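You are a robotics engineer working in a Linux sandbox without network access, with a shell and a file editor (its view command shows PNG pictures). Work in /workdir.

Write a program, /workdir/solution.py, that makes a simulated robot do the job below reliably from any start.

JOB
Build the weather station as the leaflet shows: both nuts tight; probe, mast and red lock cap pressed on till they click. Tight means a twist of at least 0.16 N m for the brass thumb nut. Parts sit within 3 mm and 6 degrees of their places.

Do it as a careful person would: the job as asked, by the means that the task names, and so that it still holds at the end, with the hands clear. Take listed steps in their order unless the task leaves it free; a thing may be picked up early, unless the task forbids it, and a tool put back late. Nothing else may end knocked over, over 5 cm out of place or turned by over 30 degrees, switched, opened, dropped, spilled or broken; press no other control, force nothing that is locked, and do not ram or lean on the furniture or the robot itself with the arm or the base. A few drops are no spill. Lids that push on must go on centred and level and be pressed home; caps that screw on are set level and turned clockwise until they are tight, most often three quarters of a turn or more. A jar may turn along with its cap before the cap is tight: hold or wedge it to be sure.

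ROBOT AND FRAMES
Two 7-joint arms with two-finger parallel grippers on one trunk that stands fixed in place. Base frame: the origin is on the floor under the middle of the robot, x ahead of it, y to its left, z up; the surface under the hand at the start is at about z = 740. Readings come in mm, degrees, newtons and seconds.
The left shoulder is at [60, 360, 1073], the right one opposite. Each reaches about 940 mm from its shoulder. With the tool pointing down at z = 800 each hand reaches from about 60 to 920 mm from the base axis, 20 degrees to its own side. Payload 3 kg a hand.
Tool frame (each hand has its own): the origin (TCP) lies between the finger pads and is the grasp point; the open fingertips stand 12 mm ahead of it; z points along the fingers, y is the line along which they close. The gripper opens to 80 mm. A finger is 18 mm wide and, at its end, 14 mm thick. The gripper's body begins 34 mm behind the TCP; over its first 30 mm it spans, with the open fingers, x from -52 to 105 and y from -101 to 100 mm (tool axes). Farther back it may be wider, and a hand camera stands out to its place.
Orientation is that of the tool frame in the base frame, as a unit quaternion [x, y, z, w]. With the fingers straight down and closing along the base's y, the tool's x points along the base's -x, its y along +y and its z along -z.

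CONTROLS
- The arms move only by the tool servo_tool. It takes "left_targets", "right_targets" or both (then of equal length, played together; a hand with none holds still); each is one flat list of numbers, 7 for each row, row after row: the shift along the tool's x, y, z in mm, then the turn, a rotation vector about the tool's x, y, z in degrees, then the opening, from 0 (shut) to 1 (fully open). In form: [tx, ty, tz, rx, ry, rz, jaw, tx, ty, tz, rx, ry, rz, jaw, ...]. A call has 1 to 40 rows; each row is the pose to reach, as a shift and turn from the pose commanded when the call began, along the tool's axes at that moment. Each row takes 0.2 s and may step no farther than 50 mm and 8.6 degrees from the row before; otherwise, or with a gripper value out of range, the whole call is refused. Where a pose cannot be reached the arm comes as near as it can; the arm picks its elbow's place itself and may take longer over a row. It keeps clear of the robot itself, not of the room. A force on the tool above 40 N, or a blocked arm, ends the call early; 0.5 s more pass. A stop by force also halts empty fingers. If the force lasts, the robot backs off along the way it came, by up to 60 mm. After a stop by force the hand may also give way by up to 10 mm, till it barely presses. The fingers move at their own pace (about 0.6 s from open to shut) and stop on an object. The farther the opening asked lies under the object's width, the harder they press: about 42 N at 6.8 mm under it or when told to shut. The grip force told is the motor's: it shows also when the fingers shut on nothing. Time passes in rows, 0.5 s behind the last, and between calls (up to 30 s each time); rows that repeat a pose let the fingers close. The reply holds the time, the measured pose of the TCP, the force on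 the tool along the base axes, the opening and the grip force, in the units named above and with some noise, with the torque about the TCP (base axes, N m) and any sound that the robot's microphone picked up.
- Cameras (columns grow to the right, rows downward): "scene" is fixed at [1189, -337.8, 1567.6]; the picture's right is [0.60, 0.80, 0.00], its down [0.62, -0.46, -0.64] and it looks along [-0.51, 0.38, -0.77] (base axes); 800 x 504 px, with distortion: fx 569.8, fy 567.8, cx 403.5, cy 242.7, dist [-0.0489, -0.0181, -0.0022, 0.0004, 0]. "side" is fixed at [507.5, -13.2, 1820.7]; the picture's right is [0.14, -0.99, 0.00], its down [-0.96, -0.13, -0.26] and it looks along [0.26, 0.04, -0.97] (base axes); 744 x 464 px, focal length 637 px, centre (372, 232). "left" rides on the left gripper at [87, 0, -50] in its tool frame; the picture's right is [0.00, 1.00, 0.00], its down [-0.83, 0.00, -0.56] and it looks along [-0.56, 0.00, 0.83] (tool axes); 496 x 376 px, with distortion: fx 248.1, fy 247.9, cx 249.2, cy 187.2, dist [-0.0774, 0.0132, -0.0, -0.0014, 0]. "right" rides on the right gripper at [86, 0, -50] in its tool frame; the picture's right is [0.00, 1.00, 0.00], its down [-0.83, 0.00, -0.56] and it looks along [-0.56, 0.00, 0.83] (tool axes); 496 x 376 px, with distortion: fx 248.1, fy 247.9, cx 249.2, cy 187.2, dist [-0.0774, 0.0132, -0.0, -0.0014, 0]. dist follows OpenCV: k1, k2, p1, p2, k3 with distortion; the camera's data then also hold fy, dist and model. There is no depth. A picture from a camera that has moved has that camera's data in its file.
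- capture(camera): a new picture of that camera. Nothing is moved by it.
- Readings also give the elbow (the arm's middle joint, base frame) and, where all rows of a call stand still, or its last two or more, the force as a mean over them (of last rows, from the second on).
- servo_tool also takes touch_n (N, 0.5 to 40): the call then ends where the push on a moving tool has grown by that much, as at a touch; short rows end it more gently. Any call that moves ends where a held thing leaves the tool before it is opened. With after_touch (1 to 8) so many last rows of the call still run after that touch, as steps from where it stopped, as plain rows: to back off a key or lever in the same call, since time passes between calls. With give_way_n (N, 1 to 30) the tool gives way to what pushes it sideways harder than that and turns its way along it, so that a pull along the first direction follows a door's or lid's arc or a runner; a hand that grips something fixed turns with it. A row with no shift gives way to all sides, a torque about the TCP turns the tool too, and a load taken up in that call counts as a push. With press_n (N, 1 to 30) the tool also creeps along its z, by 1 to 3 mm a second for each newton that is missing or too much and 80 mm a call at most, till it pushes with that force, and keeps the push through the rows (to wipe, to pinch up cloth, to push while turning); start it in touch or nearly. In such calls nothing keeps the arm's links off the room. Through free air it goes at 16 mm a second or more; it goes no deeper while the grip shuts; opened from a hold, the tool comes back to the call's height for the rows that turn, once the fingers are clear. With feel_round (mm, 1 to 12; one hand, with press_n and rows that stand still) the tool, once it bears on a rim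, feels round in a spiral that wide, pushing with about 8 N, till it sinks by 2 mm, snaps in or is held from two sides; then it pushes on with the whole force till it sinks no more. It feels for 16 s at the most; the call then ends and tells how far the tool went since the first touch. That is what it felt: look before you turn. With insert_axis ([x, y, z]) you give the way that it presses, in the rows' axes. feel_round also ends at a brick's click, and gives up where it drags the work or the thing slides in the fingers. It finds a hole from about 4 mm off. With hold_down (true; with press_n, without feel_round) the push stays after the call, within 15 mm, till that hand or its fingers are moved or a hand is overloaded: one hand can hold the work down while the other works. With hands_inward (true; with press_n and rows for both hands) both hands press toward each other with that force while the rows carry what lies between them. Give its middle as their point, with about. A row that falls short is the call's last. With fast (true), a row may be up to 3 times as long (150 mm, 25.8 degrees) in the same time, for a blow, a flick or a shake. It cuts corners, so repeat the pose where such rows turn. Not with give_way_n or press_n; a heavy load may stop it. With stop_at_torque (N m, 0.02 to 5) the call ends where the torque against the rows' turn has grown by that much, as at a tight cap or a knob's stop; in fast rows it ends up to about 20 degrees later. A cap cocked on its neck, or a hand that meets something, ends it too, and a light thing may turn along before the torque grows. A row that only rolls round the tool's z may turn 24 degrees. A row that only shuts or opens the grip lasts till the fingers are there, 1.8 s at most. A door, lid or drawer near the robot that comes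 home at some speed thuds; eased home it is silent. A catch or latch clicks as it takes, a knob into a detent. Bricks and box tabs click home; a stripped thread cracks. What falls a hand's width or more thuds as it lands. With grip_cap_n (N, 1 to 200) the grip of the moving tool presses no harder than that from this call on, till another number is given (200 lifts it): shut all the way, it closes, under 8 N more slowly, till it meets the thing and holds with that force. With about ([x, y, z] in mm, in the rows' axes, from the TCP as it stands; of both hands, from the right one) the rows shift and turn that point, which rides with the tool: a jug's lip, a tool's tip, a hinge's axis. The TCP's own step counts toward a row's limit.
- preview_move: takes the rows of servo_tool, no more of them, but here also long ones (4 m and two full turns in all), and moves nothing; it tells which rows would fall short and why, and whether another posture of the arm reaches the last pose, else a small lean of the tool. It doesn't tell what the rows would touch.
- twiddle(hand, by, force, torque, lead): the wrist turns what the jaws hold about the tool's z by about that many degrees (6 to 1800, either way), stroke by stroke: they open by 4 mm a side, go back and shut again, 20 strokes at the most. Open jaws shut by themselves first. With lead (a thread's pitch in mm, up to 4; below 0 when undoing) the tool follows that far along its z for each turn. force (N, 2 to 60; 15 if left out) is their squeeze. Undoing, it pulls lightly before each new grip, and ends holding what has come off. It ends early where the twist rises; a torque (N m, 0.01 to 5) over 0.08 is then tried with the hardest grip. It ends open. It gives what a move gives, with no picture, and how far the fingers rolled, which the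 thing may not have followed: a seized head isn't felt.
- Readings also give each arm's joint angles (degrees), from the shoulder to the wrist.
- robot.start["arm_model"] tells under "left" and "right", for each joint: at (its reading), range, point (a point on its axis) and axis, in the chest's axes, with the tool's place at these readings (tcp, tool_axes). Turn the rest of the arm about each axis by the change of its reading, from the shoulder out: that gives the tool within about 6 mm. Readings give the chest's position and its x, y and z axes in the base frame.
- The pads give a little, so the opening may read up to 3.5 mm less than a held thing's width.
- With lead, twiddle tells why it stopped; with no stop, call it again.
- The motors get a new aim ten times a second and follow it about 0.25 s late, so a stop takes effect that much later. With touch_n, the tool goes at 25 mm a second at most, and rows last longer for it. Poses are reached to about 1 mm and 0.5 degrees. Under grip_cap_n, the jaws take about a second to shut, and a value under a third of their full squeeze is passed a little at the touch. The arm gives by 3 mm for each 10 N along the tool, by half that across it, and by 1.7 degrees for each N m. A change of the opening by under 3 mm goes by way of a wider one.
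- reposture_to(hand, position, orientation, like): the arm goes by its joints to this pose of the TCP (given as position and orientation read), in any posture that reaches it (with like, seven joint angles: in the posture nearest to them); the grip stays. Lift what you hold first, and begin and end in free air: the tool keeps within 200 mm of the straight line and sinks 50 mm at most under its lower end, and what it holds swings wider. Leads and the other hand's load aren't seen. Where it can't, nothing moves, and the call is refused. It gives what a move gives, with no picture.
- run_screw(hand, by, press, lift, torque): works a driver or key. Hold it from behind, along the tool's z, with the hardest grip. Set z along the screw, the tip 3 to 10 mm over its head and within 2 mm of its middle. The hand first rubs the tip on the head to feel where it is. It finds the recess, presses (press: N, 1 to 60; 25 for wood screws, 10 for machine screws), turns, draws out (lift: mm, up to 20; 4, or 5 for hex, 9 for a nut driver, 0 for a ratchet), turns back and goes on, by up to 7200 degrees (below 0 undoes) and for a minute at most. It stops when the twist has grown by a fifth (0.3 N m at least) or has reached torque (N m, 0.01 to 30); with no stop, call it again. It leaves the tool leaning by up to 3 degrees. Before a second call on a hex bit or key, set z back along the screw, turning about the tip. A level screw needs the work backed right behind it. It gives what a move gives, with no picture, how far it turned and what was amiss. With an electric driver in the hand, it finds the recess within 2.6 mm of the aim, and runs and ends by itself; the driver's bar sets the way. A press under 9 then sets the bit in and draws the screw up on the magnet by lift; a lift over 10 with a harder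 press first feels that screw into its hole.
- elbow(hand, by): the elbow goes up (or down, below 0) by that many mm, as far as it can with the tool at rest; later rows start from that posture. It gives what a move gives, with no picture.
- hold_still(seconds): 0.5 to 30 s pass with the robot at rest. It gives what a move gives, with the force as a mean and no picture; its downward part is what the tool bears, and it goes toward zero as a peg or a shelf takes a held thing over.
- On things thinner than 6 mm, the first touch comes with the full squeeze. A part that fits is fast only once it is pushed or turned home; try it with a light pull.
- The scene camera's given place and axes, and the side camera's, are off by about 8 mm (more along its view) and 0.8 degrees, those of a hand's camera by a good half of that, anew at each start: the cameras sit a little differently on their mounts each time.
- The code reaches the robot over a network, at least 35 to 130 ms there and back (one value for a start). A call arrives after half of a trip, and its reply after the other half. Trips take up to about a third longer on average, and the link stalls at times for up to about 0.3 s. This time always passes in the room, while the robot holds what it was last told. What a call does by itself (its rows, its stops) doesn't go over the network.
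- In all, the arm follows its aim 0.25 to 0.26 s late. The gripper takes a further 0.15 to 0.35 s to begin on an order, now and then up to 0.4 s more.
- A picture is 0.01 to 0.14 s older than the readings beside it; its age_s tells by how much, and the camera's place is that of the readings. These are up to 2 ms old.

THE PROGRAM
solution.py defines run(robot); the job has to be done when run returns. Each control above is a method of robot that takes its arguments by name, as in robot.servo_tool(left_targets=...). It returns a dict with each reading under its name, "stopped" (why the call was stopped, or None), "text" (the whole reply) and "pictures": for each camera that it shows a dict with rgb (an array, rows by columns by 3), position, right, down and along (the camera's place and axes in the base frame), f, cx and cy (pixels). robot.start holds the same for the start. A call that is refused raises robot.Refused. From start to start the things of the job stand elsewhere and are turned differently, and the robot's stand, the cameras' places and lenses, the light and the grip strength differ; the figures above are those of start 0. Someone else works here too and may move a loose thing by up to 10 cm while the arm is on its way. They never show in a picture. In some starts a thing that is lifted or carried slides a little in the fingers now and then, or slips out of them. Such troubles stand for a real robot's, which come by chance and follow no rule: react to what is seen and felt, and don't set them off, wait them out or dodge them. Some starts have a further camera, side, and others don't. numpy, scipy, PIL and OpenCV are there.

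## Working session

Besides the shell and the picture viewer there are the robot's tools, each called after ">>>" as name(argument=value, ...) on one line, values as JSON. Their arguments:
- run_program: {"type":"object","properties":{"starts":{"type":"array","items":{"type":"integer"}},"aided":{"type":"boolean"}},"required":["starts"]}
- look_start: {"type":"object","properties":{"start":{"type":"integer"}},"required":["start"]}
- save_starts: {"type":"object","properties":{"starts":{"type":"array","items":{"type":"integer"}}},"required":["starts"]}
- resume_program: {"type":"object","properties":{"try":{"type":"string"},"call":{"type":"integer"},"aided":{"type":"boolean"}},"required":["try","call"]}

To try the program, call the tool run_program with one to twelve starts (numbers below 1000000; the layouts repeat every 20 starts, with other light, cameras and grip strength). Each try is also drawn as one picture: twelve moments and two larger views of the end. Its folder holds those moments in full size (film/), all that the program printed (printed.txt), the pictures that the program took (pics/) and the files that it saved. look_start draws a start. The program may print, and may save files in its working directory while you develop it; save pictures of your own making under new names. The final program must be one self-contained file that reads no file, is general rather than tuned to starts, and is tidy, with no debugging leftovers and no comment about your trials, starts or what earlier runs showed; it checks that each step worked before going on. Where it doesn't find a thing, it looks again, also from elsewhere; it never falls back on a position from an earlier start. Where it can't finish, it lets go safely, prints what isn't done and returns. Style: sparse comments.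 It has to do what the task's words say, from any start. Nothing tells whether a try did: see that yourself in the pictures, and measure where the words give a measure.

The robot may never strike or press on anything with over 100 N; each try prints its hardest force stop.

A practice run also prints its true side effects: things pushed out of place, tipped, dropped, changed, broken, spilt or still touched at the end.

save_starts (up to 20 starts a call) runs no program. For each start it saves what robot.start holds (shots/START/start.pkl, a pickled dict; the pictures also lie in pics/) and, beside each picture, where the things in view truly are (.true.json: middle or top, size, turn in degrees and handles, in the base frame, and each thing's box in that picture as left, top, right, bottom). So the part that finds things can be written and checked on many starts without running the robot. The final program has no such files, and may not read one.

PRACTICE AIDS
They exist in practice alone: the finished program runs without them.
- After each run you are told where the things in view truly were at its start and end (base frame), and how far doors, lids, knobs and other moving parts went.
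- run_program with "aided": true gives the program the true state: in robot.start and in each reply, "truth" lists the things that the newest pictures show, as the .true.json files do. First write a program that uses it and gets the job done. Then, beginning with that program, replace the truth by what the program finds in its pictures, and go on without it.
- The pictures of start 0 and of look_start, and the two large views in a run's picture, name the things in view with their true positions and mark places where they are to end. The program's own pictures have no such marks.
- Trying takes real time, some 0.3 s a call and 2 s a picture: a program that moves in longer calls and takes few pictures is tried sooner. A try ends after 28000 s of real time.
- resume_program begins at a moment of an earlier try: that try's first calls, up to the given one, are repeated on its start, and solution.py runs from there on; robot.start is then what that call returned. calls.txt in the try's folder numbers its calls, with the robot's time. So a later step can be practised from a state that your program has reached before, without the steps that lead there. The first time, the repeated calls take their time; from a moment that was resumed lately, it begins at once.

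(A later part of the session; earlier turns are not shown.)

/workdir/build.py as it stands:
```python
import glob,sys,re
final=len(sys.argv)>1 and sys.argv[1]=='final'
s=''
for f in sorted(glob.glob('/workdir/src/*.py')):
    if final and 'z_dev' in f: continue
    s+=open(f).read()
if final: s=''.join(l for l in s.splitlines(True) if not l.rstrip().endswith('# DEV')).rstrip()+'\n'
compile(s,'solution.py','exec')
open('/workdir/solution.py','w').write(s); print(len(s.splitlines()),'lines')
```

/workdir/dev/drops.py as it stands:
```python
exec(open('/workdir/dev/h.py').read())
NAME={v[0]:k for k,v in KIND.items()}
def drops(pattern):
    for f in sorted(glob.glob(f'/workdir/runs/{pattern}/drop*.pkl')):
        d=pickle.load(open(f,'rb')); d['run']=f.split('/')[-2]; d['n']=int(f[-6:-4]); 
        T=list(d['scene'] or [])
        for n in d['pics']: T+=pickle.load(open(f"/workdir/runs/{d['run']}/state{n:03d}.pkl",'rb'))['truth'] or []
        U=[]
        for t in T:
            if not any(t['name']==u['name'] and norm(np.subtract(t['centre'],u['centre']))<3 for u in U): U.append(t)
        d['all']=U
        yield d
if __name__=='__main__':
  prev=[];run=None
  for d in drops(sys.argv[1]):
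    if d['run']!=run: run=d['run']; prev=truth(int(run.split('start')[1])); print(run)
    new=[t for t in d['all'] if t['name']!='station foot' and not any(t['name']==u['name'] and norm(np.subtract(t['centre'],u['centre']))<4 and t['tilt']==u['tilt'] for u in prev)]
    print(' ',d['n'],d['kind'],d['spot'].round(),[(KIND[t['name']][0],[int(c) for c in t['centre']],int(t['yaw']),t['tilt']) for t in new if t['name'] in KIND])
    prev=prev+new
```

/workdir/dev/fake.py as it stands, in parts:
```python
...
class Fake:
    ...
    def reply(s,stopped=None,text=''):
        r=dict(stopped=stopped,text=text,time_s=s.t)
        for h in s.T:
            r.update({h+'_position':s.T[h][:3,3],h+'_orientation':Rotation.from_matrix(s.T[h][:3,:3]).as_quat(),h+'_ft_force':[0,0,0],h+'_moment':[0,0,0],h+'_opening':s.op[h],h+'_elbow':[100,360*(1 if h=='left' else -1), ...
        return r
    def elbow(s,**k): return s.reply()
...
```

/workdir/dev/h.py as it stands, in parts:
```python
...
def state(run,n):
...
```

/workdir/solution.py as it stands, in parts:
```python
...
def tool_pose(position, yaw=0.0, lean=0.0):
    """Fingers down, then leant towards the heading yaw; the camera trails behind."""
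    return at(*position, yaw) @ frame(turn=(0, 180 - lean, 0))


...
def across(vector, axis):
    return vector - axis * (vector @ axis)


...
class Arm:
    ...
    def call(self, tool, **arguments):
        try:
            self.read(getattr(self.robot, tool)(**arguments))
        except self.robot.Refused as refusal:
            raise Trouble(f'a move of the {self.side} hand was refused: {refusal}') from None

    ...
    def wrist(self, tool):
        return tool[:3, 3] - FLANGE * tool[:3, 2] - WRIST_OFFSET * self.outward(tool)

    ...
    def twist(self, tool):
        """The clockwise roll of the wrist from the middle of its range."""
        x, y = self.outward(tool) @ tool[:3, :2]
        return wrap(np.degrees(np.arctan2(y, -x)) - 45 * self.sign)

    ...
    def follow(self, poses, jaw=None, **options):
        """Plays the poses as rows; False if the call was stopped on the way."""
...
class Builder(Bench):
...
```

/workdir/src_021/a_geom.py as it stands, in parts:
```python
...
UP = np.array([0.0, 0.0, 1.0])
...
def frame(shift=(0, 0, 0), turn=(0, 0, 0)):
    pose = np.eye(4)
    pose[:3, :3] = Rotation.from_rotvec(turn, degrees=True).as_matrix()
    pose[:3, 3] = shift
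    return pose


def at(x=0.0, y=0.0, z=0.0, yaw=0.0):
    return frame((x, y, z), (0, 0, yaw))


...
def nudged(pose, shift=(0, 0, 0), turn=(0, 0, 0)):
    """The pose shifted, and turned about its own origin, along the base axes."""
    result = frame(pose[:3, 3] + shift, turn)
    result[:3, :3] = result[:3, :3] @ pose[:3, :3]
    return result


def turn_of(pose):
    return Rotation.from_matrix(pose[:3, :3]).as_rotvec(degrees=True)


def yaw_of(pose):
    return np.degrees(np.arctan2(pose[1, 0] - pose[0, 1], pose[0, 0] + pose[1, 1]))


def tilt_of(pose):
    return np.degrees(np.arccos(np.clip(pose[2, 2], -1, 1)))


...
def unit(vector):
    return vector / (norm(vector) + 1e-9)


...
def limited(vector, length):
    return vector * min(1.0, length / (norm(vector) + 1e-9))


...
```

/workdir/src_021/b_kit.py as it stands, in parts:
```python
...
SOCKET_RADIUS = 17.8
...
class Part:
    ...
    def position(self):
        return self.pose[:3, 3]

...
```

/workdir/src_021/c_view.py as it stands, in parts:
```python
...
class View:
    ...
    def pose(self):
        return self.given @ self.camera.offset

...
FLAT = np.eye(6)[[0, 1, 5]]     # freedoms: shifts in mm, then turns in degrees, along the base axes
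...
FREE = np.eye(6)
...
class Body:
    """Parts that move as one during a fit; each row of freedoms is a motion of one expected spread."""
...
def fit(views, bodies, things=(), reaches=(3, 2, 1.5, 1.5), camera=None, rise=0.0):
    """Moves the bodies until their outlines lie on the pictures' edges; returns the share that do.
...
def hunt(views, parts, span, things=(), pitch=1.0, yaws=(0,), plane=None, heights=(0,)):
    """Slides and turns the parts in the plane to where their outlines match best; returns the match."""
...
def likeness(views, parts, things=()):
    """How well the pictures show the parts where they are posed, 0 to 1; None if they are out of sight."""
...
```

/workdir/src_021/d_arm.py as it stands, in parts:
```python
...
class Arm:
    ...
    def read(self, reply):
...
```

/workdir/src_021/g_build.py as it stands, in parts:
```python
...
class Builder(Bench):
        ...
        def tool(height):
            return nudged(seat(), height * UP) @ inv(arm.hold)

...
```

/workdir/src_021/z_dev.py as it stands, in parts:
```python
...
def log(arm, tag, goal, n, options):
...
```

View /tmp/a.png

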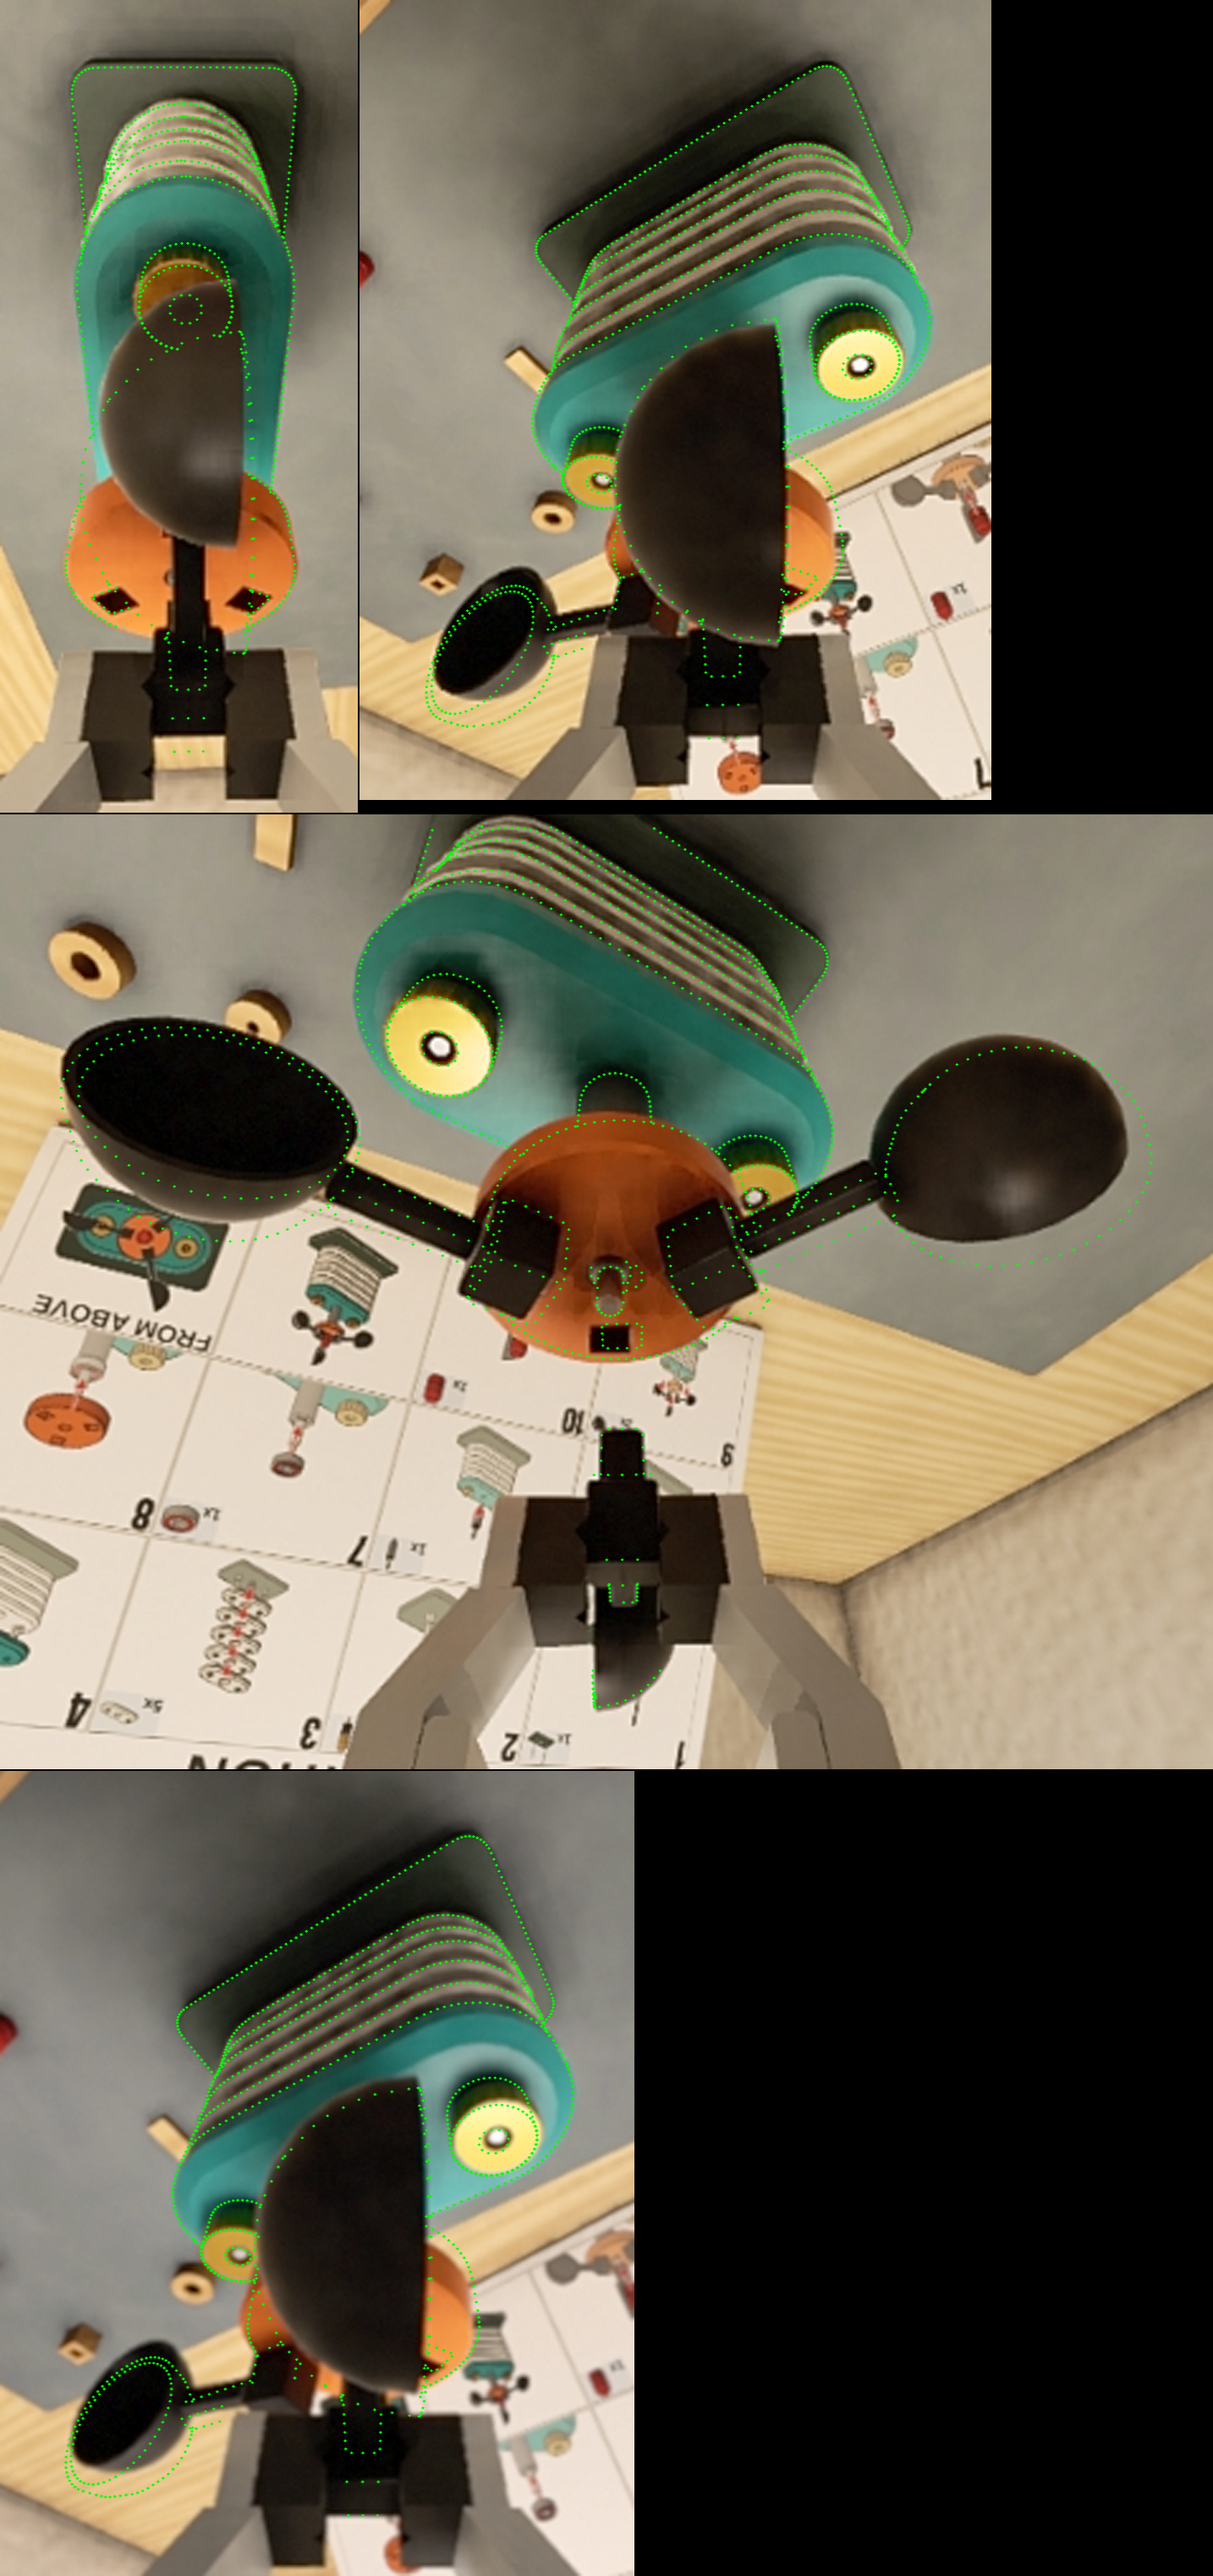

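```bash
cd /workdir/dev; cat > t20.py <<'E'
exec(open('/workdir/dev/h.py').read())
import re
for run in ['021_start5','021_start15','021_start11','021_start19']:
    n0=len(glob.glob(f'/workdir/runs/{run}/state*.pkl'))
    for n in range(50,n0+1):
        v,s=state(run,n)
        rotor=[p for p in s['built'] if p.kind in('hub','cup')]
        if len(rotor)<2: continue
        things=[p for p in s['built'] if p not in rotor]+s['held']
        mast=[p for p in s['built'] if p.kind=='mast'][0]
        if norm((v.tool[:3,3]-mast.position)[:2])>70 or (likeness([v],rotor,things) is None): continue
        hub=rotor[0]; l0=likeness([v],rotor,things)
        fit([v],[Body([p for p in s['built'] if p not in rotor],FLAT*2)],things+rotor)
        pull=limited(sum(unit((c.middle-hub.middle)*[1,1,0]) for c in rotor[1:]),1)
        if len(rotor)==4: pull*=0
        lev=at(*mast.position[:2],hub.position[2],yaw_of(hub.pose))
        for c in rotor[1:]:
            a=round(yaw_of(inv(hub.pose)@c.pose)/120)*120
            c.rel=at(yaw=a)@at(SOCKET_RADIUS,0,12)@frame(turn=(0,2,0))
        hub.pose=nudged(lev,turn=4*np.cross(UP,pull))
        for c in rotor[1:]: c.pose=hub.pose@c.rel
        l1=likeness([v],rotor,things)
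        hunt([v],rotor,1,things,yaws=range(-6,7,1))
        fit([v],[Body(rotor,FREE*[1,1,1,3,3,3])],things)
        l2=likeness([v],rotor,things)
        z=hub.pose[:3,2]
        out=[]
        for c in rotor[1:]:
            b=c.pose; fit([v],[Body([c],FREE*[.2,.2,.2,2,2,2])],things+rotor); out.append(turn_of(inv(b)@c.pose).round(1))
        print(run[4:],n,len(rotor)-1,'%.2f %.2f %.2f'%(l0,l1,l2),'tilt along %.1f across %.1f'%(np.degrees(z@unit(pull)),np.degrees(z@np.cross(UP,unit(pull)))) if len(rotor)<4 else 'tilt %.1f'%tilt_of(hub.pose),(hub.position-mast.position).round(1),*out)
E
timeout 500 python3 -u t20.py
```

```text
start5 68 1 0.10 0.16 0.53 tilt along 5.6 across 0.5 [ 0.  -0.9 48.9] [0.4 0.1 0. ]
start5 69 1 0.07 0.22 0.46 tilt along 2.0 across -2.1 [-0.5 -1.  49.4] [-1.7  0.3 -0. ]
start5 71 2 0.10 0.34 0.43 tilt along 3.9 across -1.0 [-0.2 -1.  48.9] [-0.5  0.1 -0.1] [0.4 0.2 0.3]
start5 72 2 0.18 0.16 0.26 tilt along 2.8 across 0.9 [ 0.3 -0.3 48.4] [ 5.2 -0.1  1.5] [4.2 0.2 1.5]
start5 73 2 0.23 0.22 0.45 tilt along 0.1 across 0.2 [-0.2 -1.  48.8] [-0.4  0.5 -0.1] [0.7 0.4 0.2]
start5 74 2 0.33 0.22 0.45 tilt along -0.1 across 0.3 [-0.2 -1.1 48.7] [-0.2  0.3 -0.2] [0.2 0.1 0.3]
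start5 75 2 0.33 0.38 0.45 tilt along 0.2 across -0.9 [-0.9 -1.8 46.8] [-0.5  1.3 -0.4] [0.1 0.2 0.1]
start5 76 2 0.34 0.25 0.43 tilt along -0.4 across -0.5 [ 0.8 -1.7 46.6] [-0.4  0.3  0. ] [-0.2  0.8 -0.2]
start5 77 2 0.35 0.34 0.45 tilt along 0.9 across 0.9 [ 0.4 -0.2 47.3] [0.6 0.2 0.2] [ 0.2  0.5 -0.2]
start5 79 3 0.27 0.26 0.41 tilt 1.1 [ 0.6 -1.9 47.1] [-2.6  0.7 -0.2] [-1.   0.7 -0.2] [ 0.2  0.9 -0.4]
start5 80 3 0.26 0.27 0.42 tilt 0.1 [ 0.6 -1.7 47.6] [-2.3  0.1 -0.3] [-0.5  0.1 -0.1] [-0.1  0.7 -0.3]
start5 81 3 0.24 0.33 0.40 tilt 0.2 [ 0.3 -1.2 47.2] [-1.1  0.3 -0.1] [-1.1  1.9 -0.4] [-1.6  0.8 -0.5]
start15 60 1 0.14 0.44 0.51 tilt along 6.0 across 3.2 [ 0.  -0.1 49.7] [-0.6  0.5  0.2]
start15 61 1 0.09 0.19 0.44 tilt along 2.0 across -3.4 [ 0.7 -0.7 49.2] [-0.3  0.2 -0. ]
start15 63 2 0.07 0.14 0.50 tilt along 3.7 across -0.3 [-0.2 -0.4 49.2] [ 0.8 -0.   0. ] [0.1 0.  0.1]
start15 64 2 0.20 0.19 0.42 tilt along -0.2 across 0.4 [ 0.3 -0.6 48.9] [-0.7  0.1 -0.1] [0.2 0.1 0. ]
start15 65 2 0.42 0.20 0.44 tilt along 0.1 across -0.0 [ 0.2 -0.3 48.8] [0.3 0.9 0.3] [ 0.8  1.2 -0.4]
start15 67 3 0.27 0.22 0.42 tilt 0.3 [ 0.5 -0.9 48.6] [-2.2  0.3 -0.4] [-0.9  0.2 -0.2] [ 0.6  0.8 -0.1]
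start15 68 3 0.35 0.23 0.41 tilt 0.3 [ 0.5 -1.  48.3] [-2.2  0.4 -0.2] [-1.   2.  -0.4] [0.  0.6 0.1]
start11 57 1 0.08 0.36 0.52 tilt along 5.2 across 0.2 [ 0.6 -0.5 48.7] [-0.   0.2  0.1]
start11 58 1 0.29 0.25 0.45 tilt along 1.9 across -0.2 [-0.3 -0.4 48.9] [ 0.4 -0.   0.1]
start11 60 2 0.21 0.30 0.45 tilt along 1.8 across 0.4 [-0.2 -0.5 48.6] [-0.4  0.2 -0.3] [0.6 0.1 0.3]
start11 61 2 0.20 0.22 0.43 tilt along -0.3 across -0.4 [-0.4 -0.4 48.3] [-0.8  1.2  0.3] [1.5 0.4 0.1]
start11 63 3 0.28 0.28 0.42 tilt 0.7 [ 0.1 -0.6 48.4] [-2.3  0.5 -0.3] [-0.8  2.  -0.2] [0.4 0.8 0.1]
start11 64 3 0.33 0.32 0.42 tilt 0.6 [ 0.2 -0.6 48.1] [-1.1  0.3 -0. ] [-1.1  2.1 -0.3] [0.1 0.4 0.1]
start19 62 1 0.16 0.41 0.50 tilt along 5.8 across 2.0 [ 0.3 -1.  49.3] [-0.5  0.5  0.1]
start19 63 1 0.15 0.20 0.43 tilt along 1.5 across -2.7 [ 0.6 -1.3 49.3] [-0.3  0.2 -0. ]
start19 64 1 0.00 0.00 0.00 tilt along 0.9 across -4.2 [ 1.2 -0.9 49.3] [ 0.   0.6 -0.1]
start19 65 1 0.22 0.25 0.42 tilt along 2.1 across -1.0 [ 0.4 -0.7 49.4] [-0.7  0.2 -0.2]
start19 66 1 0.13 0.18 0.40 tilt along 1.4 across -3.9 [ 0.4 -1.9 49. ] [ 0.3 -0.   0.2]
start19 67 1 0.20 0.27 0.46 tilt along 1.5 across -2.4 [-0.2 -1.5 49. ] [ 0.2  0.1 -0.1]
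start19 68 1 0.21 0.23 0.42 tilt along 2.3 across -1.7 [-0.  -1.2 49.3] [-0.1 -0.  -0.1]
start19 69 1 0.21 0.34 0.51 tilt along 1.7 across -4.3 [ 0.1  0.2 48.3] [-0.   0.1 -0.1]
start19 71 2 0.26 0.24 0.41 tilt along 4.2 across -1.2 [ 0.2 -0.7 49.4] [0.1 0.2 0.2] [ 0.4  0.4 -0.3]
start19 72 2 0.25 0.25 0.30 tilt along 2.9 across 1.0 [-0.5  0.  48.9] [ 5.1 -0.3  0.8] [ 3.6 -0.1  0.3]
start19 74 3 0.13 0.16 0.44 tilt 0.2 [-0.2 -1.5 48.5] [-1.8  0.7 -0.2] [0.6 0.6 0.2] [0.8 0.3 0.4]
start19 75 3 0.25 0.23 0.45 tilt 0.4 [-1.1 -1.6 48.2] [-0.7  0.6 -0.3] [-0.7  1.1  0.4] [ 0.1  0.8 -0.3]
start19 76 3 0.29 0.22 0.46 tilt 0.4 [-0.4 -1.3 48.6] [-1.4  1.1  0.2] [-0.5  1.4 -0.4] [-0.2  0.6 -0.2]
start19 77 3 0.30 0.26 0.50 tilt 0.4 [-0.5  0.  48.4] [-1.5  0.2 -0.4] [ 0.4  0.7 -0.3] [0.2 0.5 0.1]
start19 78 3 0.31 0.26 0.49 tilt 0.4 [-0.6 -0.7 48.4] [-1.7  1.2  0.5] [-0.2  0.7  0.1] [-0.2  0.6 -0.3]
start19 79 3 0.20 0.14 0.43 tilt 0.4 [-0.3 -1.  48.8] [-0.6  0.1  0.1] [-0.4 -0.1 -0.1] [ 0.2  0.4 -0.1]
```

```bash
cd /workdir; cat > dev/el.py <<'E'
import re,sys,glob
for f in sorted(glob.glob(f'/workdir/runs/{sys.argv[1]}*/log.txt')):
    last={}
    for l in open(f):
        m=re.match(r'  ([\d.]+) ([lr]) (\d+) (.*?) ?\[([-\d. ]+)\] e\[.*? el(-?\d+)',l)
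        if not m: continue
        t,h,n,o,p,e=m.groups(); e=int(e)
        if abs(e)>int(sys.argv[2]) and h in last and abs(e)>abs(last[h][1])+8: print(f.split('/')[3][4:],t,h,n,last[h],'->',p,e)
        last[h]=(p,e)
E
python3 dev/el.py 021 388 | head -60
```

```text
start0 236.4 l 14 ('757.1 45.9 886.5', 267) -> 755.9 379.8 810.2 399
start0 264.0 l 14 ('758.0 40.4 896.2', 259) -> 666.9 381.2 810.8 399
start0 932.8 l 15 ('758.6 36.3 988.2', 210) -> 479.8 339.2 1018.1 426
start0 1001.1 r 18 ('593.3 -166.8 821.8', -238) -> 482.8 -332.1 1017.1 -418
start0 1111.4 r 18 ('594.8 -175.4 820.6', -162) -> 534.2 -260.8 1017.7 -425
start0 1295.3 l 18 ('593.5 79.2 825.0', 153) -> 483.8 327.9 1019.5 518
start0 1508.6 l 17 ('827.9 73.2 921.2', 215) -> 478.4 341.4 1019.7 461
start0 1513.5 r 21 ('479.2 -339.9 1020.6', -223) -> 665.6 -198.3 884.3 -428
start0 1518.5 r 14 ('665.6 -198.3 884.5', -380) -> 648.1 -188.0 883.5 -427
start0 1523.4 r 14 ('648.3 -187.6 884.1', -386) -> 646.7 -150.1 880.1 -408
start0 1569.2 l 17 ('822.9 227.1 882.1', 267) -> 479.5 338.7 1021.5 420
start0 1573.2 r 16 ('478.7 -341.0 1020.3', -253) -> 806.4 -193.3 876.8 -392
start0 1623.2 l 15 ('863.5 444.2 938.5', 350) -> 480.4 336.7 1019.5 415
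start0 1626.9 r 17 ('811.9 -152.9 965.4', -363) -> 773.6 -205.5 964.3 -454
start0 1631.7 r 14 ('773.7 -204.4 964.7', -391) -> 719.9 -227.4 1019.9 -433
start0 1651.9 l 18 ('879.6 464.6 870.4', 341) -> 480.5 341.6 1018.0 413
start1 267.7 l 14 ('755.2 40.8 893.0', 256) -> 753.9 378.4 810.1 389
start1 837.7 r 13 ('748.1 -8.9 1016.4', -216) -> 480.0 -336.7 1021.0 -395
start1 882.1 l 13 ('746.7 26.2 1035.2', 208) -> 479.4 336.0 1021.5 428
start1 964.6 r 14 ('705.0 66.5 1031.3', -185) -> 480.7 -340.1 1021.0 -425
start1 1034.9 l 12 ('741.5 51.1 1000.1', 203) -> 480.6 337.7 1022.1 452
start1 1095.2 r 14 ('771.4 45.2 1027.8', -186) -> 490.4 -318.6 1021.8 -419
start1 1148.8 r 15 ('627.8 -44.8 951.4', -172) -> 520.6 -261.1 1017.7 -428
start1 1196.4 r 15 ('625.9 -43.3 950.8', -147) -> 534.1 -231.6 1019.3 -429
start1 1285.6 l 13 ('752.7 37.3 1014.8', 211) -> 480.2 340.4 1017.9 432
start10 948.2 l 17 ('640.3 28.7 880.8', 193) -> 479.5 338.8 1018.6 438
start10 975.4 r 17 ('643.1 -68.2 864.9', -199) -> 488.7 -320.6 1018.4 -418
start10 1066.5 r 18 ('548.8 -7.8 820.8', -127) -> 508.1 -204.5 1017.8 -430
start10 1182.1 l 17 ('641.1 30.2 881.3', 161) -> 478.3 338.4 1020.2 482
start10 1187.0 r 21 ('479.6 -339.0 1022.0', -254) -> 661.2 -175.3 882.5 -420
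start10 1191.7 r 14 ('661.0 -175.2 882.5', -395) -> 641.3 -164.9 881.9 -420
start10 1196.5 r 14 ('641.3 -164.9 882.0', -378) -> 640.0 -125.9 877.8 -407
start10 1248.9 l 17 ('641.2 250.2 880.5', 220) -> 480.6 338.7 1019.8 502
start10 1253.0 r 17 ('479.8 -337.5 1018.9', -254) -> 799.9 -174.5 875.8 -391
start10 1264.5 r 21 ('808.4 -137.7 896.4', -369) -> 768.3 -188.7 894.5 -455
start10 1268.7 r 15 ('768.8 -189.1 895.1', -384) -> 709.7 -215.6 1021.7 -442
start10 1356.4 l 17 ('641.4 30.0 879.2', 146) -> 477.1 339.3 1022.6 513
start10 1361.2 r 21 ('480.7 -342.0 1019.4', -258) -> 662.3 -175.6 883.2 -424
start10 1366.0 r 14 ('662.2 -175.5 883.5', -385) -> 640.9 -165.0 883.0 -426
start10 1370.7 r 14 ('640.9 -165.4 883.7', -383) -> 639.3 -126.8 880.1 -403
start10 1412.8 l 16 ('641.7 250.6 880.2', 273) -> 478.6 339.1 1017.2 431
start10 1416.9 r 17 ('479.8 -339.9 1019.9', -252) -> 797.6 -175.0 876.1 -392
start10 1451.0 l 16 ('820.8 249.3 880.2', 245) -> 475.7 337.8 1017.0 483
start10 1455.2 r 23 ('808.7 -141.3 943.8', -366) -> 759.1 -178.0 940.0 -453
start10 1460.1 r 14 ('759.3 -178.4 939.7', -392) -> 688.8 -212.7 1019.2 -431
start10 1547.5 l 17 ('641.6 30.5 881.6', 140) -> 481.6 330.7 1018.8 505
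start10 1573.8 l 17 ('617.4 -3.6 881.2', 129) -> 486.6 317.1 1017.7 507
start10 1576.5 l 4 ('486.5 316.9 1017.6', 435) -> 479.0 339.8 1018.6 450
start10 1581.4 r 21 ('478.8 -340.3 1021.3', -258) -> 655.7 -102.8 884.5 -400
start10 1586.1 r 14 ('656.0 -102.8 884.5', -379) -> 636.3 -90.5 885.4 -403
start10 1606.2 r 17 ('634.5 -52.3 879.7', -372) -> 651.2 -74.7 880.0 -408
start10 1618.3 r 15 ('666.8 -88.4 831.4', -385) -> 654.9 -95.2 832.9 -402
start10 1631.2 r 21 ('655.1 -94.9 832.7', -390) -> 658.5 -150.7 884.2 -443
start10 1639.2 r 17 ('658.6 -150.4 884.3', -389) -> 542.3 -273.5 1018.4 -425
start11 697.8 l 16 ('749.0 -10.2 939.3', 207) -> 475.5 340.7 1019.7 390
start15 23.2 l 13 ('708.2 273.1 836.0', 371) -> 747.2 268.1 847.0 391
start15 237.3 l 14 ('753.4 54.0 892.1', 274) -> 756.6 392.5 811.1 392
start15 703.7 l 16 ('747.6 5.8 940.4', 212) -> 478.5 340.7 1021.2 389
start15 941.3 r 16 ('751.9 58.7 1042.3', -204) -> 480.3 -340.6 1020.6 -395
start19 1007.8 r 14 ('708.4 54.6 1012.4', -191) -> 480.1 -340.5 1018.3 -416
```

```bash
cd /workdir; cat > dev/x_elbow.py <<'E'

def run(robot):
    b = Builder(robot); a = b.left
    def show(tag):
        line = unit(a.wrist(a.pose) - a.shoulder)
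        swing = unit(across(a.elbow - a.shoulder, line)) @ unit(np.cross(UP, line))
        out(tag, a.pose[:3, 3].round(), 'tw %.0f' % a.twist(a.pose), 'el', a.elbow.round(), 'sw %.2f' % swing, np.round(a.reply['left_joint angles']))
    def go(goal, tag, n=4):
        poses = a.line(a.aim, goal, 45)
        while poses:
            a.follow(poses[:n]); poses = poses[n:]; show(tag)
    global log
    log = lambda *x: None
    show('start')
    go(tool_pose((480, 300, 1020)), 'rest')
    go(tool_pose((750, 0, 1000)), 'in')
    go(tool_pose((480, 300, 1020)), 'out')
    go(tool_pose((750, 0, 1000)), 'in', 40)
    go(tool_pose((750, 0, 1000), -95), 'yaw-95', 7)
    a.call('hold_still', seconds=2); show('still')
    go(tool_pose((480, 300, 1020), -95), 'out-95')
    a.call('elbow', hand='left', by=150); show('elbow')
    go(tool_pose((480, 300, 1020), 0), 'yaw0', 7)
    a.call('elbow', hand='left', by=150); show('elbow')
    go(tool_pose((480, 300, 1020), 60), 'yaw60', 7)
    a.call('elbow', hand='left', by=150); show('elbow')
    go(tool_pose((750, 0, 1000), 60), 'in60')
    a.call('elbow', hand='left', by=150); show('elbow')
    go(tool_pose((480, 300, 1020), 60), 'out60')
    a.call('elbow', hand='left', by=150); show('elbow')
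    go(tool_pose((640, 30, 900), 0), 'in', 40)
    a.call('elbow', hand='left', by=150); show('elbow')
    go(tool_pose((480, 300, 1020), 0), 'out')
E
python3 build.py; cat dev/x_elbow.py >> solution.py
```

```text
1913 lines
```

>>> run_program(starts=[0])

```text
start 0: the program ran to its end; ended at 50 s after 33 calls; force stops 0; side effects: none; picture: runs/022_start0/film.png
truly, at the start (base frame, mm): station foot middle [789.0, 39.0, 818.0], turned -90.0 degrees; louvre plate middle [668.0, 213.0, 757.0], turned -90.0 degrees; louvre plate middle [758.0, 214.0, 757.0], turned -90.0 degrees; louvre plate middle [848.0, 214.0, 757.0], turned -90.0 degrees; louvre plate middle [667.0, 378.0, 757.0], turned -90.0 degrees; louvre plate middle [757.0, 379.0, 757.0], turned -90.0 degrees; shield roof middle [847.0, 379.0, 755.0], turned -90.0 degrees; rotor bearing middle [765.0, -86.0, 758.0], turned -90.0 degrees; rotor hub middle [761.0, -161.0, 755.0], turned -90.0 degrees; wind cup middle [679.0, -291.0, 773.0], turned -90.0 degrees; wind cup middle [764.0, -291.0, 773.0], turned -90.0 degrees; wind cup middle [849.0, -290.0, 773.0], turned -90.0 degrees; humidity probe middle [845.0, -86.0, 779.0], turned -90.0 degrees; brass thumb nut middle [669.0, 73.0, 755.0], turned -90.0 degrees; brass thumb nut middle [669.0, 3.0, 755.0], turned -90.0 degrees; rotor mast middle [845.0, -151.0, 791.0], turned -90.0 degrees
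truly, at the end (base frame, mm): station foot middle [789.0, 39.0, 818.0], turned -90.0 degrees; louvre plate middle [668.0, 213.0, 757.0], turned -90.0 degrees; louvre plate middle [758.0, 214.0, 757.0], turned -90.0 degrees; louvre plate middle [848.0, 214.0, 757.0], turned -90.0 degrees; louvre plate middle [667.0, 378.0, 757.0], turned -90.0 degrees; louvre plate middle [757.0, 379.0, 757.0], turned -90.0 degrees; shield roof middle [847.0, 379.0, 755.0], turned -90.0 degrees; rotor bearing middle [765.0, -86.0, 758.0], turned -90.0 degrees; rotor hub middle [761.0, -161.0, 755.0], turned -90.0 degrees; wind cup middle [679.0, -291.0, 773.0], turned -90.0 degrees; wind cup middle [764.0, -291.0, 773.0], turned -90.0 degrees; wind cup middle [849.0, -290.0, 773.0], turned -90.0 degrees; humidity probe middle [845.0, -86.0, 779.0], turned -90.0 degrees; brass thumb nut middle [669.0, 73.0, 755.0], turned -90.0 degrees; brass thumb nut middle [669.0, 3.0, 755.0], turned -90.0 degrees; rotor mast middle [845.0, -151.0, 791.0], turned -90.0 degrees
```

```bash
cd /workdir; cat runs/022_start0/log.txt
```

```text
start [ 460.  248. 1013.] tw -61 el [  36.  352. 1397.] sw -0.05 [  8. -19.   8. 148.   3.  51.  13.]
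rest [ 479.  301. 1021.] tw -53 el [  40.  357. 1400.] sw -0.02 [  5. -18.   3. 146.   1.  52.   7.]
in [ 600.  167. 1010.] tw -65 el [ 183.  324. 1376.] sw 0.03 [ 10.   8.  10. 118.  -2.  55.  21.]
in [ 721.   33. 1004.] tw -71 el [ 302.  260. 1266.] sw 0.13 [19. 39. 11. 72. -7. 70. 30.]
in [ 750.   -1. 1000.] tw -73 el [ 331.  234. 1206.] sw 0.18 [22. 52. 10. 51. -8. 78. 30.]
out [ 632.  136. 1010.] tw -66 el [ 213.  312. 1360.] sw 0.05 [ 12.  15.  11. 109.  -3.  57.  24.]
out [ 509.  268. 1017.] tw -57 el [  74.  354. 1397.] sw -0.01 [  6. -12.   6. 140.   2.  51.  10.]
out [ 480.  300. 1019.] tw -53 el [  42.  356. 1397.] sw -0.02 [  4. -18.   4. 146.   2.  52.   7.]
in [ 748.   -1. 1001.] tw -73 el [ 328.  233. 1208.] sw 0.17 [22. 51. 11. 51. -8. 78. 31.]
yaw-95 [ 750.   -0. 1000.] tw -21 el [ 334.  240. 1205.] sw 0.27 [ 19.  52.  17.  51. -14.  79. -19.]
yaw-95 [ 750.    0. 1000.] tw 22 el [ 336.  249. 1201.] sw 0.39 [ 16.  53.  23.  51. -19.  79. -61.]
still [ 750.    0. 1000.] tw 22 el [ 339.  248. 1205.] sw 0.39 [ 16.  53.  23.  51. -19.  79. -61.]
out-95 [ 630.  132. 1010.] tw 28 el [ 222.  334. 1358.] sw 0.15 [ -4.  16.  28. 108.  -9.  57. -67.]
out-95 [ 507.  267. 1015.] tw 38 el [  74.  331. 1399.] sw -0.09 [-11. -12.  22. 140.   6.  51. -88.]
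out-95 [ 477.  300. 1018.] tw 42 el [  38.  326. 1394.] sw -0.12 [-11. -19.  19. 146.   8.  52. -93.]
elbow [ 477.  300. 1018.] tw 42 el [  38.  326. 1394.] sw -0.12 [-11. -19.  19. 146.   8.  52. -93.]
yaw0 [ 480.  300. 1019.] tw -9 el [  37.  315. 1395.] sw -0.16 [-20. -20.  27. 146.  11.  52. -44.]
yaw0 [ 480.  300. 1019.] tw -54 el [  39.  297. 1391.] sw -0.22 [-27. -21.  35. 145.  15.  53.  -3.]
elbow [ 480.  300. 1019.] tw -53 el [  40.  328. 1398.] sw -0.11 [-12. -18.  20. 146.   8.  52.   2.]
yaw60 [ 480.  299. 1020.] tw -106 el [  40.  311. 1396.] sw -0.17 [-19. -20.  26. 146.  11.  53.  52.]
yaw60 [ 480.  299. 1020.] tw -113 el [  36.  310. 1398.] sw -0.17 [-20. -20.  28. 146.  11.  53.  60.]
elbow [ 480.  299. 1020.] tw -113 el [  36.  310. 1398.] sw -0.17 [-20. -20.  28. 146.  11.  53.  59.]
in60 [ 602.  168. 1013.] tw -124 el [ 189.  344. 1375.] sw 0.11 [-16.  10.  37. 117.  -7.  55.  84.]
in60 [ 718.   34. 1004.] tw -131 el [ 320.  292. 1260.] sw 0.39 [  5.  42.  31.  72. -21.  72.  97.]
in60 [ 748.    1. 1000.] tw -133 el [ 337.  255. 1206.] sw 0.43 [ 13.  53.  29.  52. -23.  79.  96.]
elbow [ 748.    2. 1000.] tw -133 el [ 338.  246. 1209.] sw 0.34 [ 17.  52.  20.  53. -16.  78.  93.]
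out60 [ 630.  134. 1011.] tw -127 el [ 218.  326. 1358.] sw 0.11 [  1.  16.  22. 108.  -7.  57.  86.]
out60 [ 509.  269. 1019.] tw -116 el [  74.  335. 1399.] sw -0.08 [ -6. -12.  17. 140.   5.  52.  68.]
out60 [ 480.  300. 1021.] tw -113 el [  40.  338. 1397.] sw -0.08 [ -7. -18.  14. 146.   6.  52.  64.]
elbow [ 479.  301. 1022.] tw -113 el [  40.  338. 1397.] sw -0.08 [ -7. -18.  14. 146.   6.  52.  64.]
in [642.  32. 900.] tw -75 el [ 294.  289. 1288.] sw 0.26 [ 10.  34.  23.  98. -16.  51.  39.]
elbow [642.  32. 900.] tw -74 el [ 281.  267. 1297.] sw 0.13 [19. 32. 11. 99. -8. 49. 34.]
out [561. 166. 962.] tw -66 el [ 170.  328. 1380.] sw 0.03 [ 10.   6.  11. 128.  -2.  46.  22.]
out [ 479.  299. 1021.] tw -53 el [  40.  357. 1400.] sw -0.02 [  4. -18.   4. 146.   2.  52.   7.]
```

```bash
cd /workdir; cat > dev/ch.py <<'E'
import re,sys,glob,numpy as np,collections
by=collections.defaultdict(list)
for f in sorted(glob.glob(f'/workdir/runs/{sys.argv[1]}*/log.txt')):
    kind=None;pic=0
    for l in open(f):
        if l.startswith('=== plan'): kind=l.split()[2]
        if l.startswith('  pic'): pic=l.split()[1]
        if l.startswith('check_hold'):
            g=re.findall(r'\[([^\]]*)\]',l); d=np.array(g[1].split(),float); r=np.array(g[2].split(),float)
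            by[kind].append(np.r_[d,r])
            if np.linalg.norm(d)>2.2 or np.linalg.norm(r)>2.5: print(f.split('/')[3],pic,kind,g[0],d,r)
np.set_printoptions(precision=2,suppress=True)
for k,v in by.items(): v=np.array(v); print(k,len(v),'med',np.median(v,0),'mad',1.5*np.median(abs(v-np.median(v,0)),0))
E
python3 dev/ch.py 021
```

```text
021_start1 105 cap (0.47), (0.52), (0.5) [-2.13 -0.29  1.07] [-0.07  0.35  0.  ]
021_start10 48 bearing 0.0, -0.03, (0.53) [-4.18  0.   -1.25] [ 2.000e-02  2.034e+01 -1.000e-02]
021_start10 49 bearing 0.0, -0.03, -0.06 [1.98 0.   1.96] [-0.16  1.3   0.11]
021_start15 60 cup (0.48), (0.51), (0.53) [0.26 0.21 6.31] [-0.05  3.26 -0.2 ]
021_start19 59 cup (0.23), (0.5), (0.44) [-0.86 -0.2   6.44] [-0.07  0.64 -0.36]
021_start19 74 cap (0.69), (0.77), (0.77) [-1.3   0.02 -0.67] [-0.02 -7.44 -0.  ]
021_start5 65 cup (0.16), (0.24), (0.36) [1.02 0.05 1.17] [ -0.05 -16.23   0.08]
021_start5 79 cap (0.53), (0.74), (0.73) [-4.4   0.23  2.72] [ 0.03  0.81 -0.  ]
021_start5 80 cap (0.68), (0.61), (0.74) [-1.07  0.03 -0.94] [ 0.04 -4.56  0.  ]
probe 8 med [-0.51 -0.4  -0.17  0.1   0.06 -0.07] mad [0.52 0.26 0.81 0.11 0.38 0.06]
plate 39 med [-0.05  0.02 -0.03  0.08 -0.15  0.01] mad [0.17 0.18 0.18 0.14 0.22 0.14]
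roof 8 med [ 0.07  0.02  0.21 -0.03 -0.12 -0.09] mad [0.25 0.22 0.19 0.08 0.11 0.08]
nut 16 med [-1.17 -0.06  0.61  0.03 -0.08  0.  ] mad [0.42 0.21 0.41 0.16 0.26 0.01]
mast 12 med [-0.83 -0.01 -0.01 -0.03 -0.04 -0.03] mad [0.92 0.34 0.61 0.53 0.38 0.13]
bearing 12 med [-0.82 -0.09  0.64 -0.03  0.54  0.  ] mad [0.22 0.12 1.67 0.04 1.07 0.01]
hub 6 med [-1.32 -0.08  0.17  0.03  0.37 -0.15] mad [0.2  0.21 0.32 1.19 0.22 0.41]
cup 18 med [-0.41 -0.11  0.3  -0.05  0.49  0.04] mad [0.69 0.18 0.55 0.13 0.62 0.19]
cap 7 med [-1.71 -0.03  0.37 -0.02  0.35  0.  ] mad [0.63 0.2  1.05 0.08 0.98 0.  ]
```

```bash
cd /workdir; cat dev/edit.py; grep -n "hunt(" src/*.py | cut -c1-170; grep -ln "hunt(" dev/t9.py dev/t13.py dev/t17.py dev/fake.py; cat dev/fake.py; cat dev/t9.py
```

```text
def edit(f):
    global s,F
    F='/workdir/src/'+f+'.py'; s=open(F).read()
def save(): open(F,'w').write(s)
def cut(a,b,new):
    global s
    i=s.index(a); j=s.index(b,i) if b else len(s); s=s[:i]+new+s[j:]; save()
def sub(a,b):
    global s
    assert a in s,a; s=s.replace(a,b,1); save()
def add(t):
    global s
    s+=t; save()
src/c_view.py:207:def hunt(views, parts, span, things=(), pitch=1.0, yaws=(0,), plane=None, heights=(0,)):
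src/c_view.py:238:        if view.sees(part.middle[None])[0] and hunt([view], [trial], 20) > 0.35:
src/c_view.py:342:                hunt([view], parts, 6, things, yaws=range(0, 120, 5))
src/c_view.py:344:                hunt([view], parts, 9, things, 1.5, range(-9, 10, 3))
src/c_view.py:346:                hunt([view], parts, 20 if in_holder else 3 if kind == 'bearing' else 8, things)
src/c_view.py:383:        return hunt(views, [trial], span, things, pitch, heights=heights)
src/c_view.py:443:                hunt(rough, [part], 12, things, 3, yaws, plane, (0, 7, 14))
src/c_view.py:457:    scores = [hunt(rough, [part], 3, things, 1.5, (-5, 0, 5), at(*moved(part.pose, part.shape.middles[0])), (0, 3, 6))
src/c_view.py:479:    part = max(trials, key=lambda trial: hunt(views, [trial], 1, things))
src/f_job.py:114:            hunt(views, [part], 8, parts)
src/f_job.py:142:        hunt(views, [board], 24, known, 2, (-2, -1, 0, 1, 2))
src/f_job.py:160:                hunt(views, parts, span, things, yaws=yaws if turns else (0,))
src/f_job.py:191:            hunt(rough, self.built, span, things, 3, range(-turn, turn + 1, 4))
src/g_build.py:74:            hunt([view], [part], span, pitch=0.5, yaws=yaws, plane=pads)
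src/g_build.py:90:        hunt([view], [part], 4, fingers, plane=at(*part.position) @ frame(turn=turn_of(view.pose)))
from h import *
class Fake:
    class Refused(Exception): pass
    def __init__(s,i):
        s.start=start(i); s.T={}; s.op={}; s.t=0; s.worst=(99,''); s.rows=0
        for h in ('left','right'):
            T=frame(s.start[h+'_position']); T[:3,:3]=Rotation.from_quat(s.start[h+'_orientation']).as_matrix(); s.T[h]=T; s.op[h]=80
    def reply(s,stopped=None,text=''):
        r=dict(stopped=stopped,text=text,time_s=s.t)
        for h in s.T:
            r.update({h+'_position':s.T[h][:3,3],h+'_orientation':Rotation.from_matrix(s.T[h][:3,:3]).as_quat(),h+'_ft_force':[0,0,0],h+'_moment':[0,0,0],h+'_opening':s.op[h],h+'_elbow':[100,360*(1 if h=='left' else -1),1400]})
        return r
    def elbow(s,**k): return s.reply()
    def servo_tool(s,left_targets=None,right_targets=None,**o):
        h='left' if left_targets else 'right'; R=np.reshape(left_targets or right_targets,(-1,7)); T0=s.T[h]; prev=np.eye(4); arm=getattr(s.b,h)
        for r in R:
            F=frame(r[:3],r[3:6]); d=inv(prev)@F; prev=F; tn=turn_of(d)
            assert norm(d[:3,3])<=50 and (norm(tn)<=8.6 or (norm(tn[:2])<.01 and norm(tn)<=24)),(r,d)
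            s.T[h]=T0@F; s.t+=.2
            if not arm.reaches(s.T[h]): s.unreach+=1
            if s.check and len(R)>5 and not o:
                room=s.b.room([arm.load]); c=min(room.for_palm(arm,s.T[h]),room.for_fingers(s.T[h],s.op[h]),room.for_part(arm.load,s.T[h]@arm.hold) if arm.load else 99)
                s.worst=min(s.worst,(round(c,1),h,s.T[h][:3,3].round().tolist()))
        s.t+=.6; j=R[-1,6]*80
        s.op[h]=max(j,s.width[h]) if j<20 else j
        if 'stop_at_torque' in o:
            s.strokes+=1
            if s.strokes>16: return s.reply('the torque grew')
        return s.reply(None,'heard: snap' if 'press_n' in o else '')
def setup(i,quiet=True):
    global say,log
    r=Fake(i); b=Builder(r); r.b=b; r.width={'left':0,'right':0}; r.strokes=0; r.unreach=0; r.check=True; P=kit_parts(i)
    b.built=[P[0]]; b.loose=P[1:]; b.holders=[holder_of(p) for p in P if p.kind in HOLDERS]; b.back=max(p.cloud()[:,0].max() for p in P)+50; b.board=P[0].pose@at(0,-35)
    b.survey=lambda:0; b.track=lambda *a,**k:True; b.track_station=lambda *a,**k:True; b.check_hold=lambda *a:0
    def confirm(arm,part,seat): arm.shift(50*UP,step=20); part.pose=seat(); r.strokes=0; r.width['left']=22; return True
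    b.confirm=confirm
    c=b.close_on
    def close_on(g,p): r.width[g.arm.side]=g.width; c(g,p)
    b.close_on=close_on
    for a in b.arms: a.look=lambda:None
    return r,b
import h as _h
_h.log=lambda *a:0
from fake import *
import h
msgs=[]
h.say=lambda *a: msgs.append(' '.join(f'{x:.0f}' if isinstance(x,float) else str(x) for x in a)) if a[0] in('direct','TROUBLE','handover','aside') else 0
for i in map(int,sys.argv[1].split(',')):
    r,b=setup(i); t=time.time(); t0=0; x0=b.built[0].position.copy()
    for kind in b.build():
        if len(sys.argv)>2 or r.worst[0]<3 or r.unreach: print('  ',kind,msgs,'sim',round(r.t-t0),'worst',r.worst,'unreach',r.unreach)
        msgs.clear(); t0=r.t; r.worst=(99,''); r.unreach=0
    b.stand_clear(); print(i,'sim',round(r.t),'cpu',round(time.time()-t),'drawn',b.built[0].position-x0)
```

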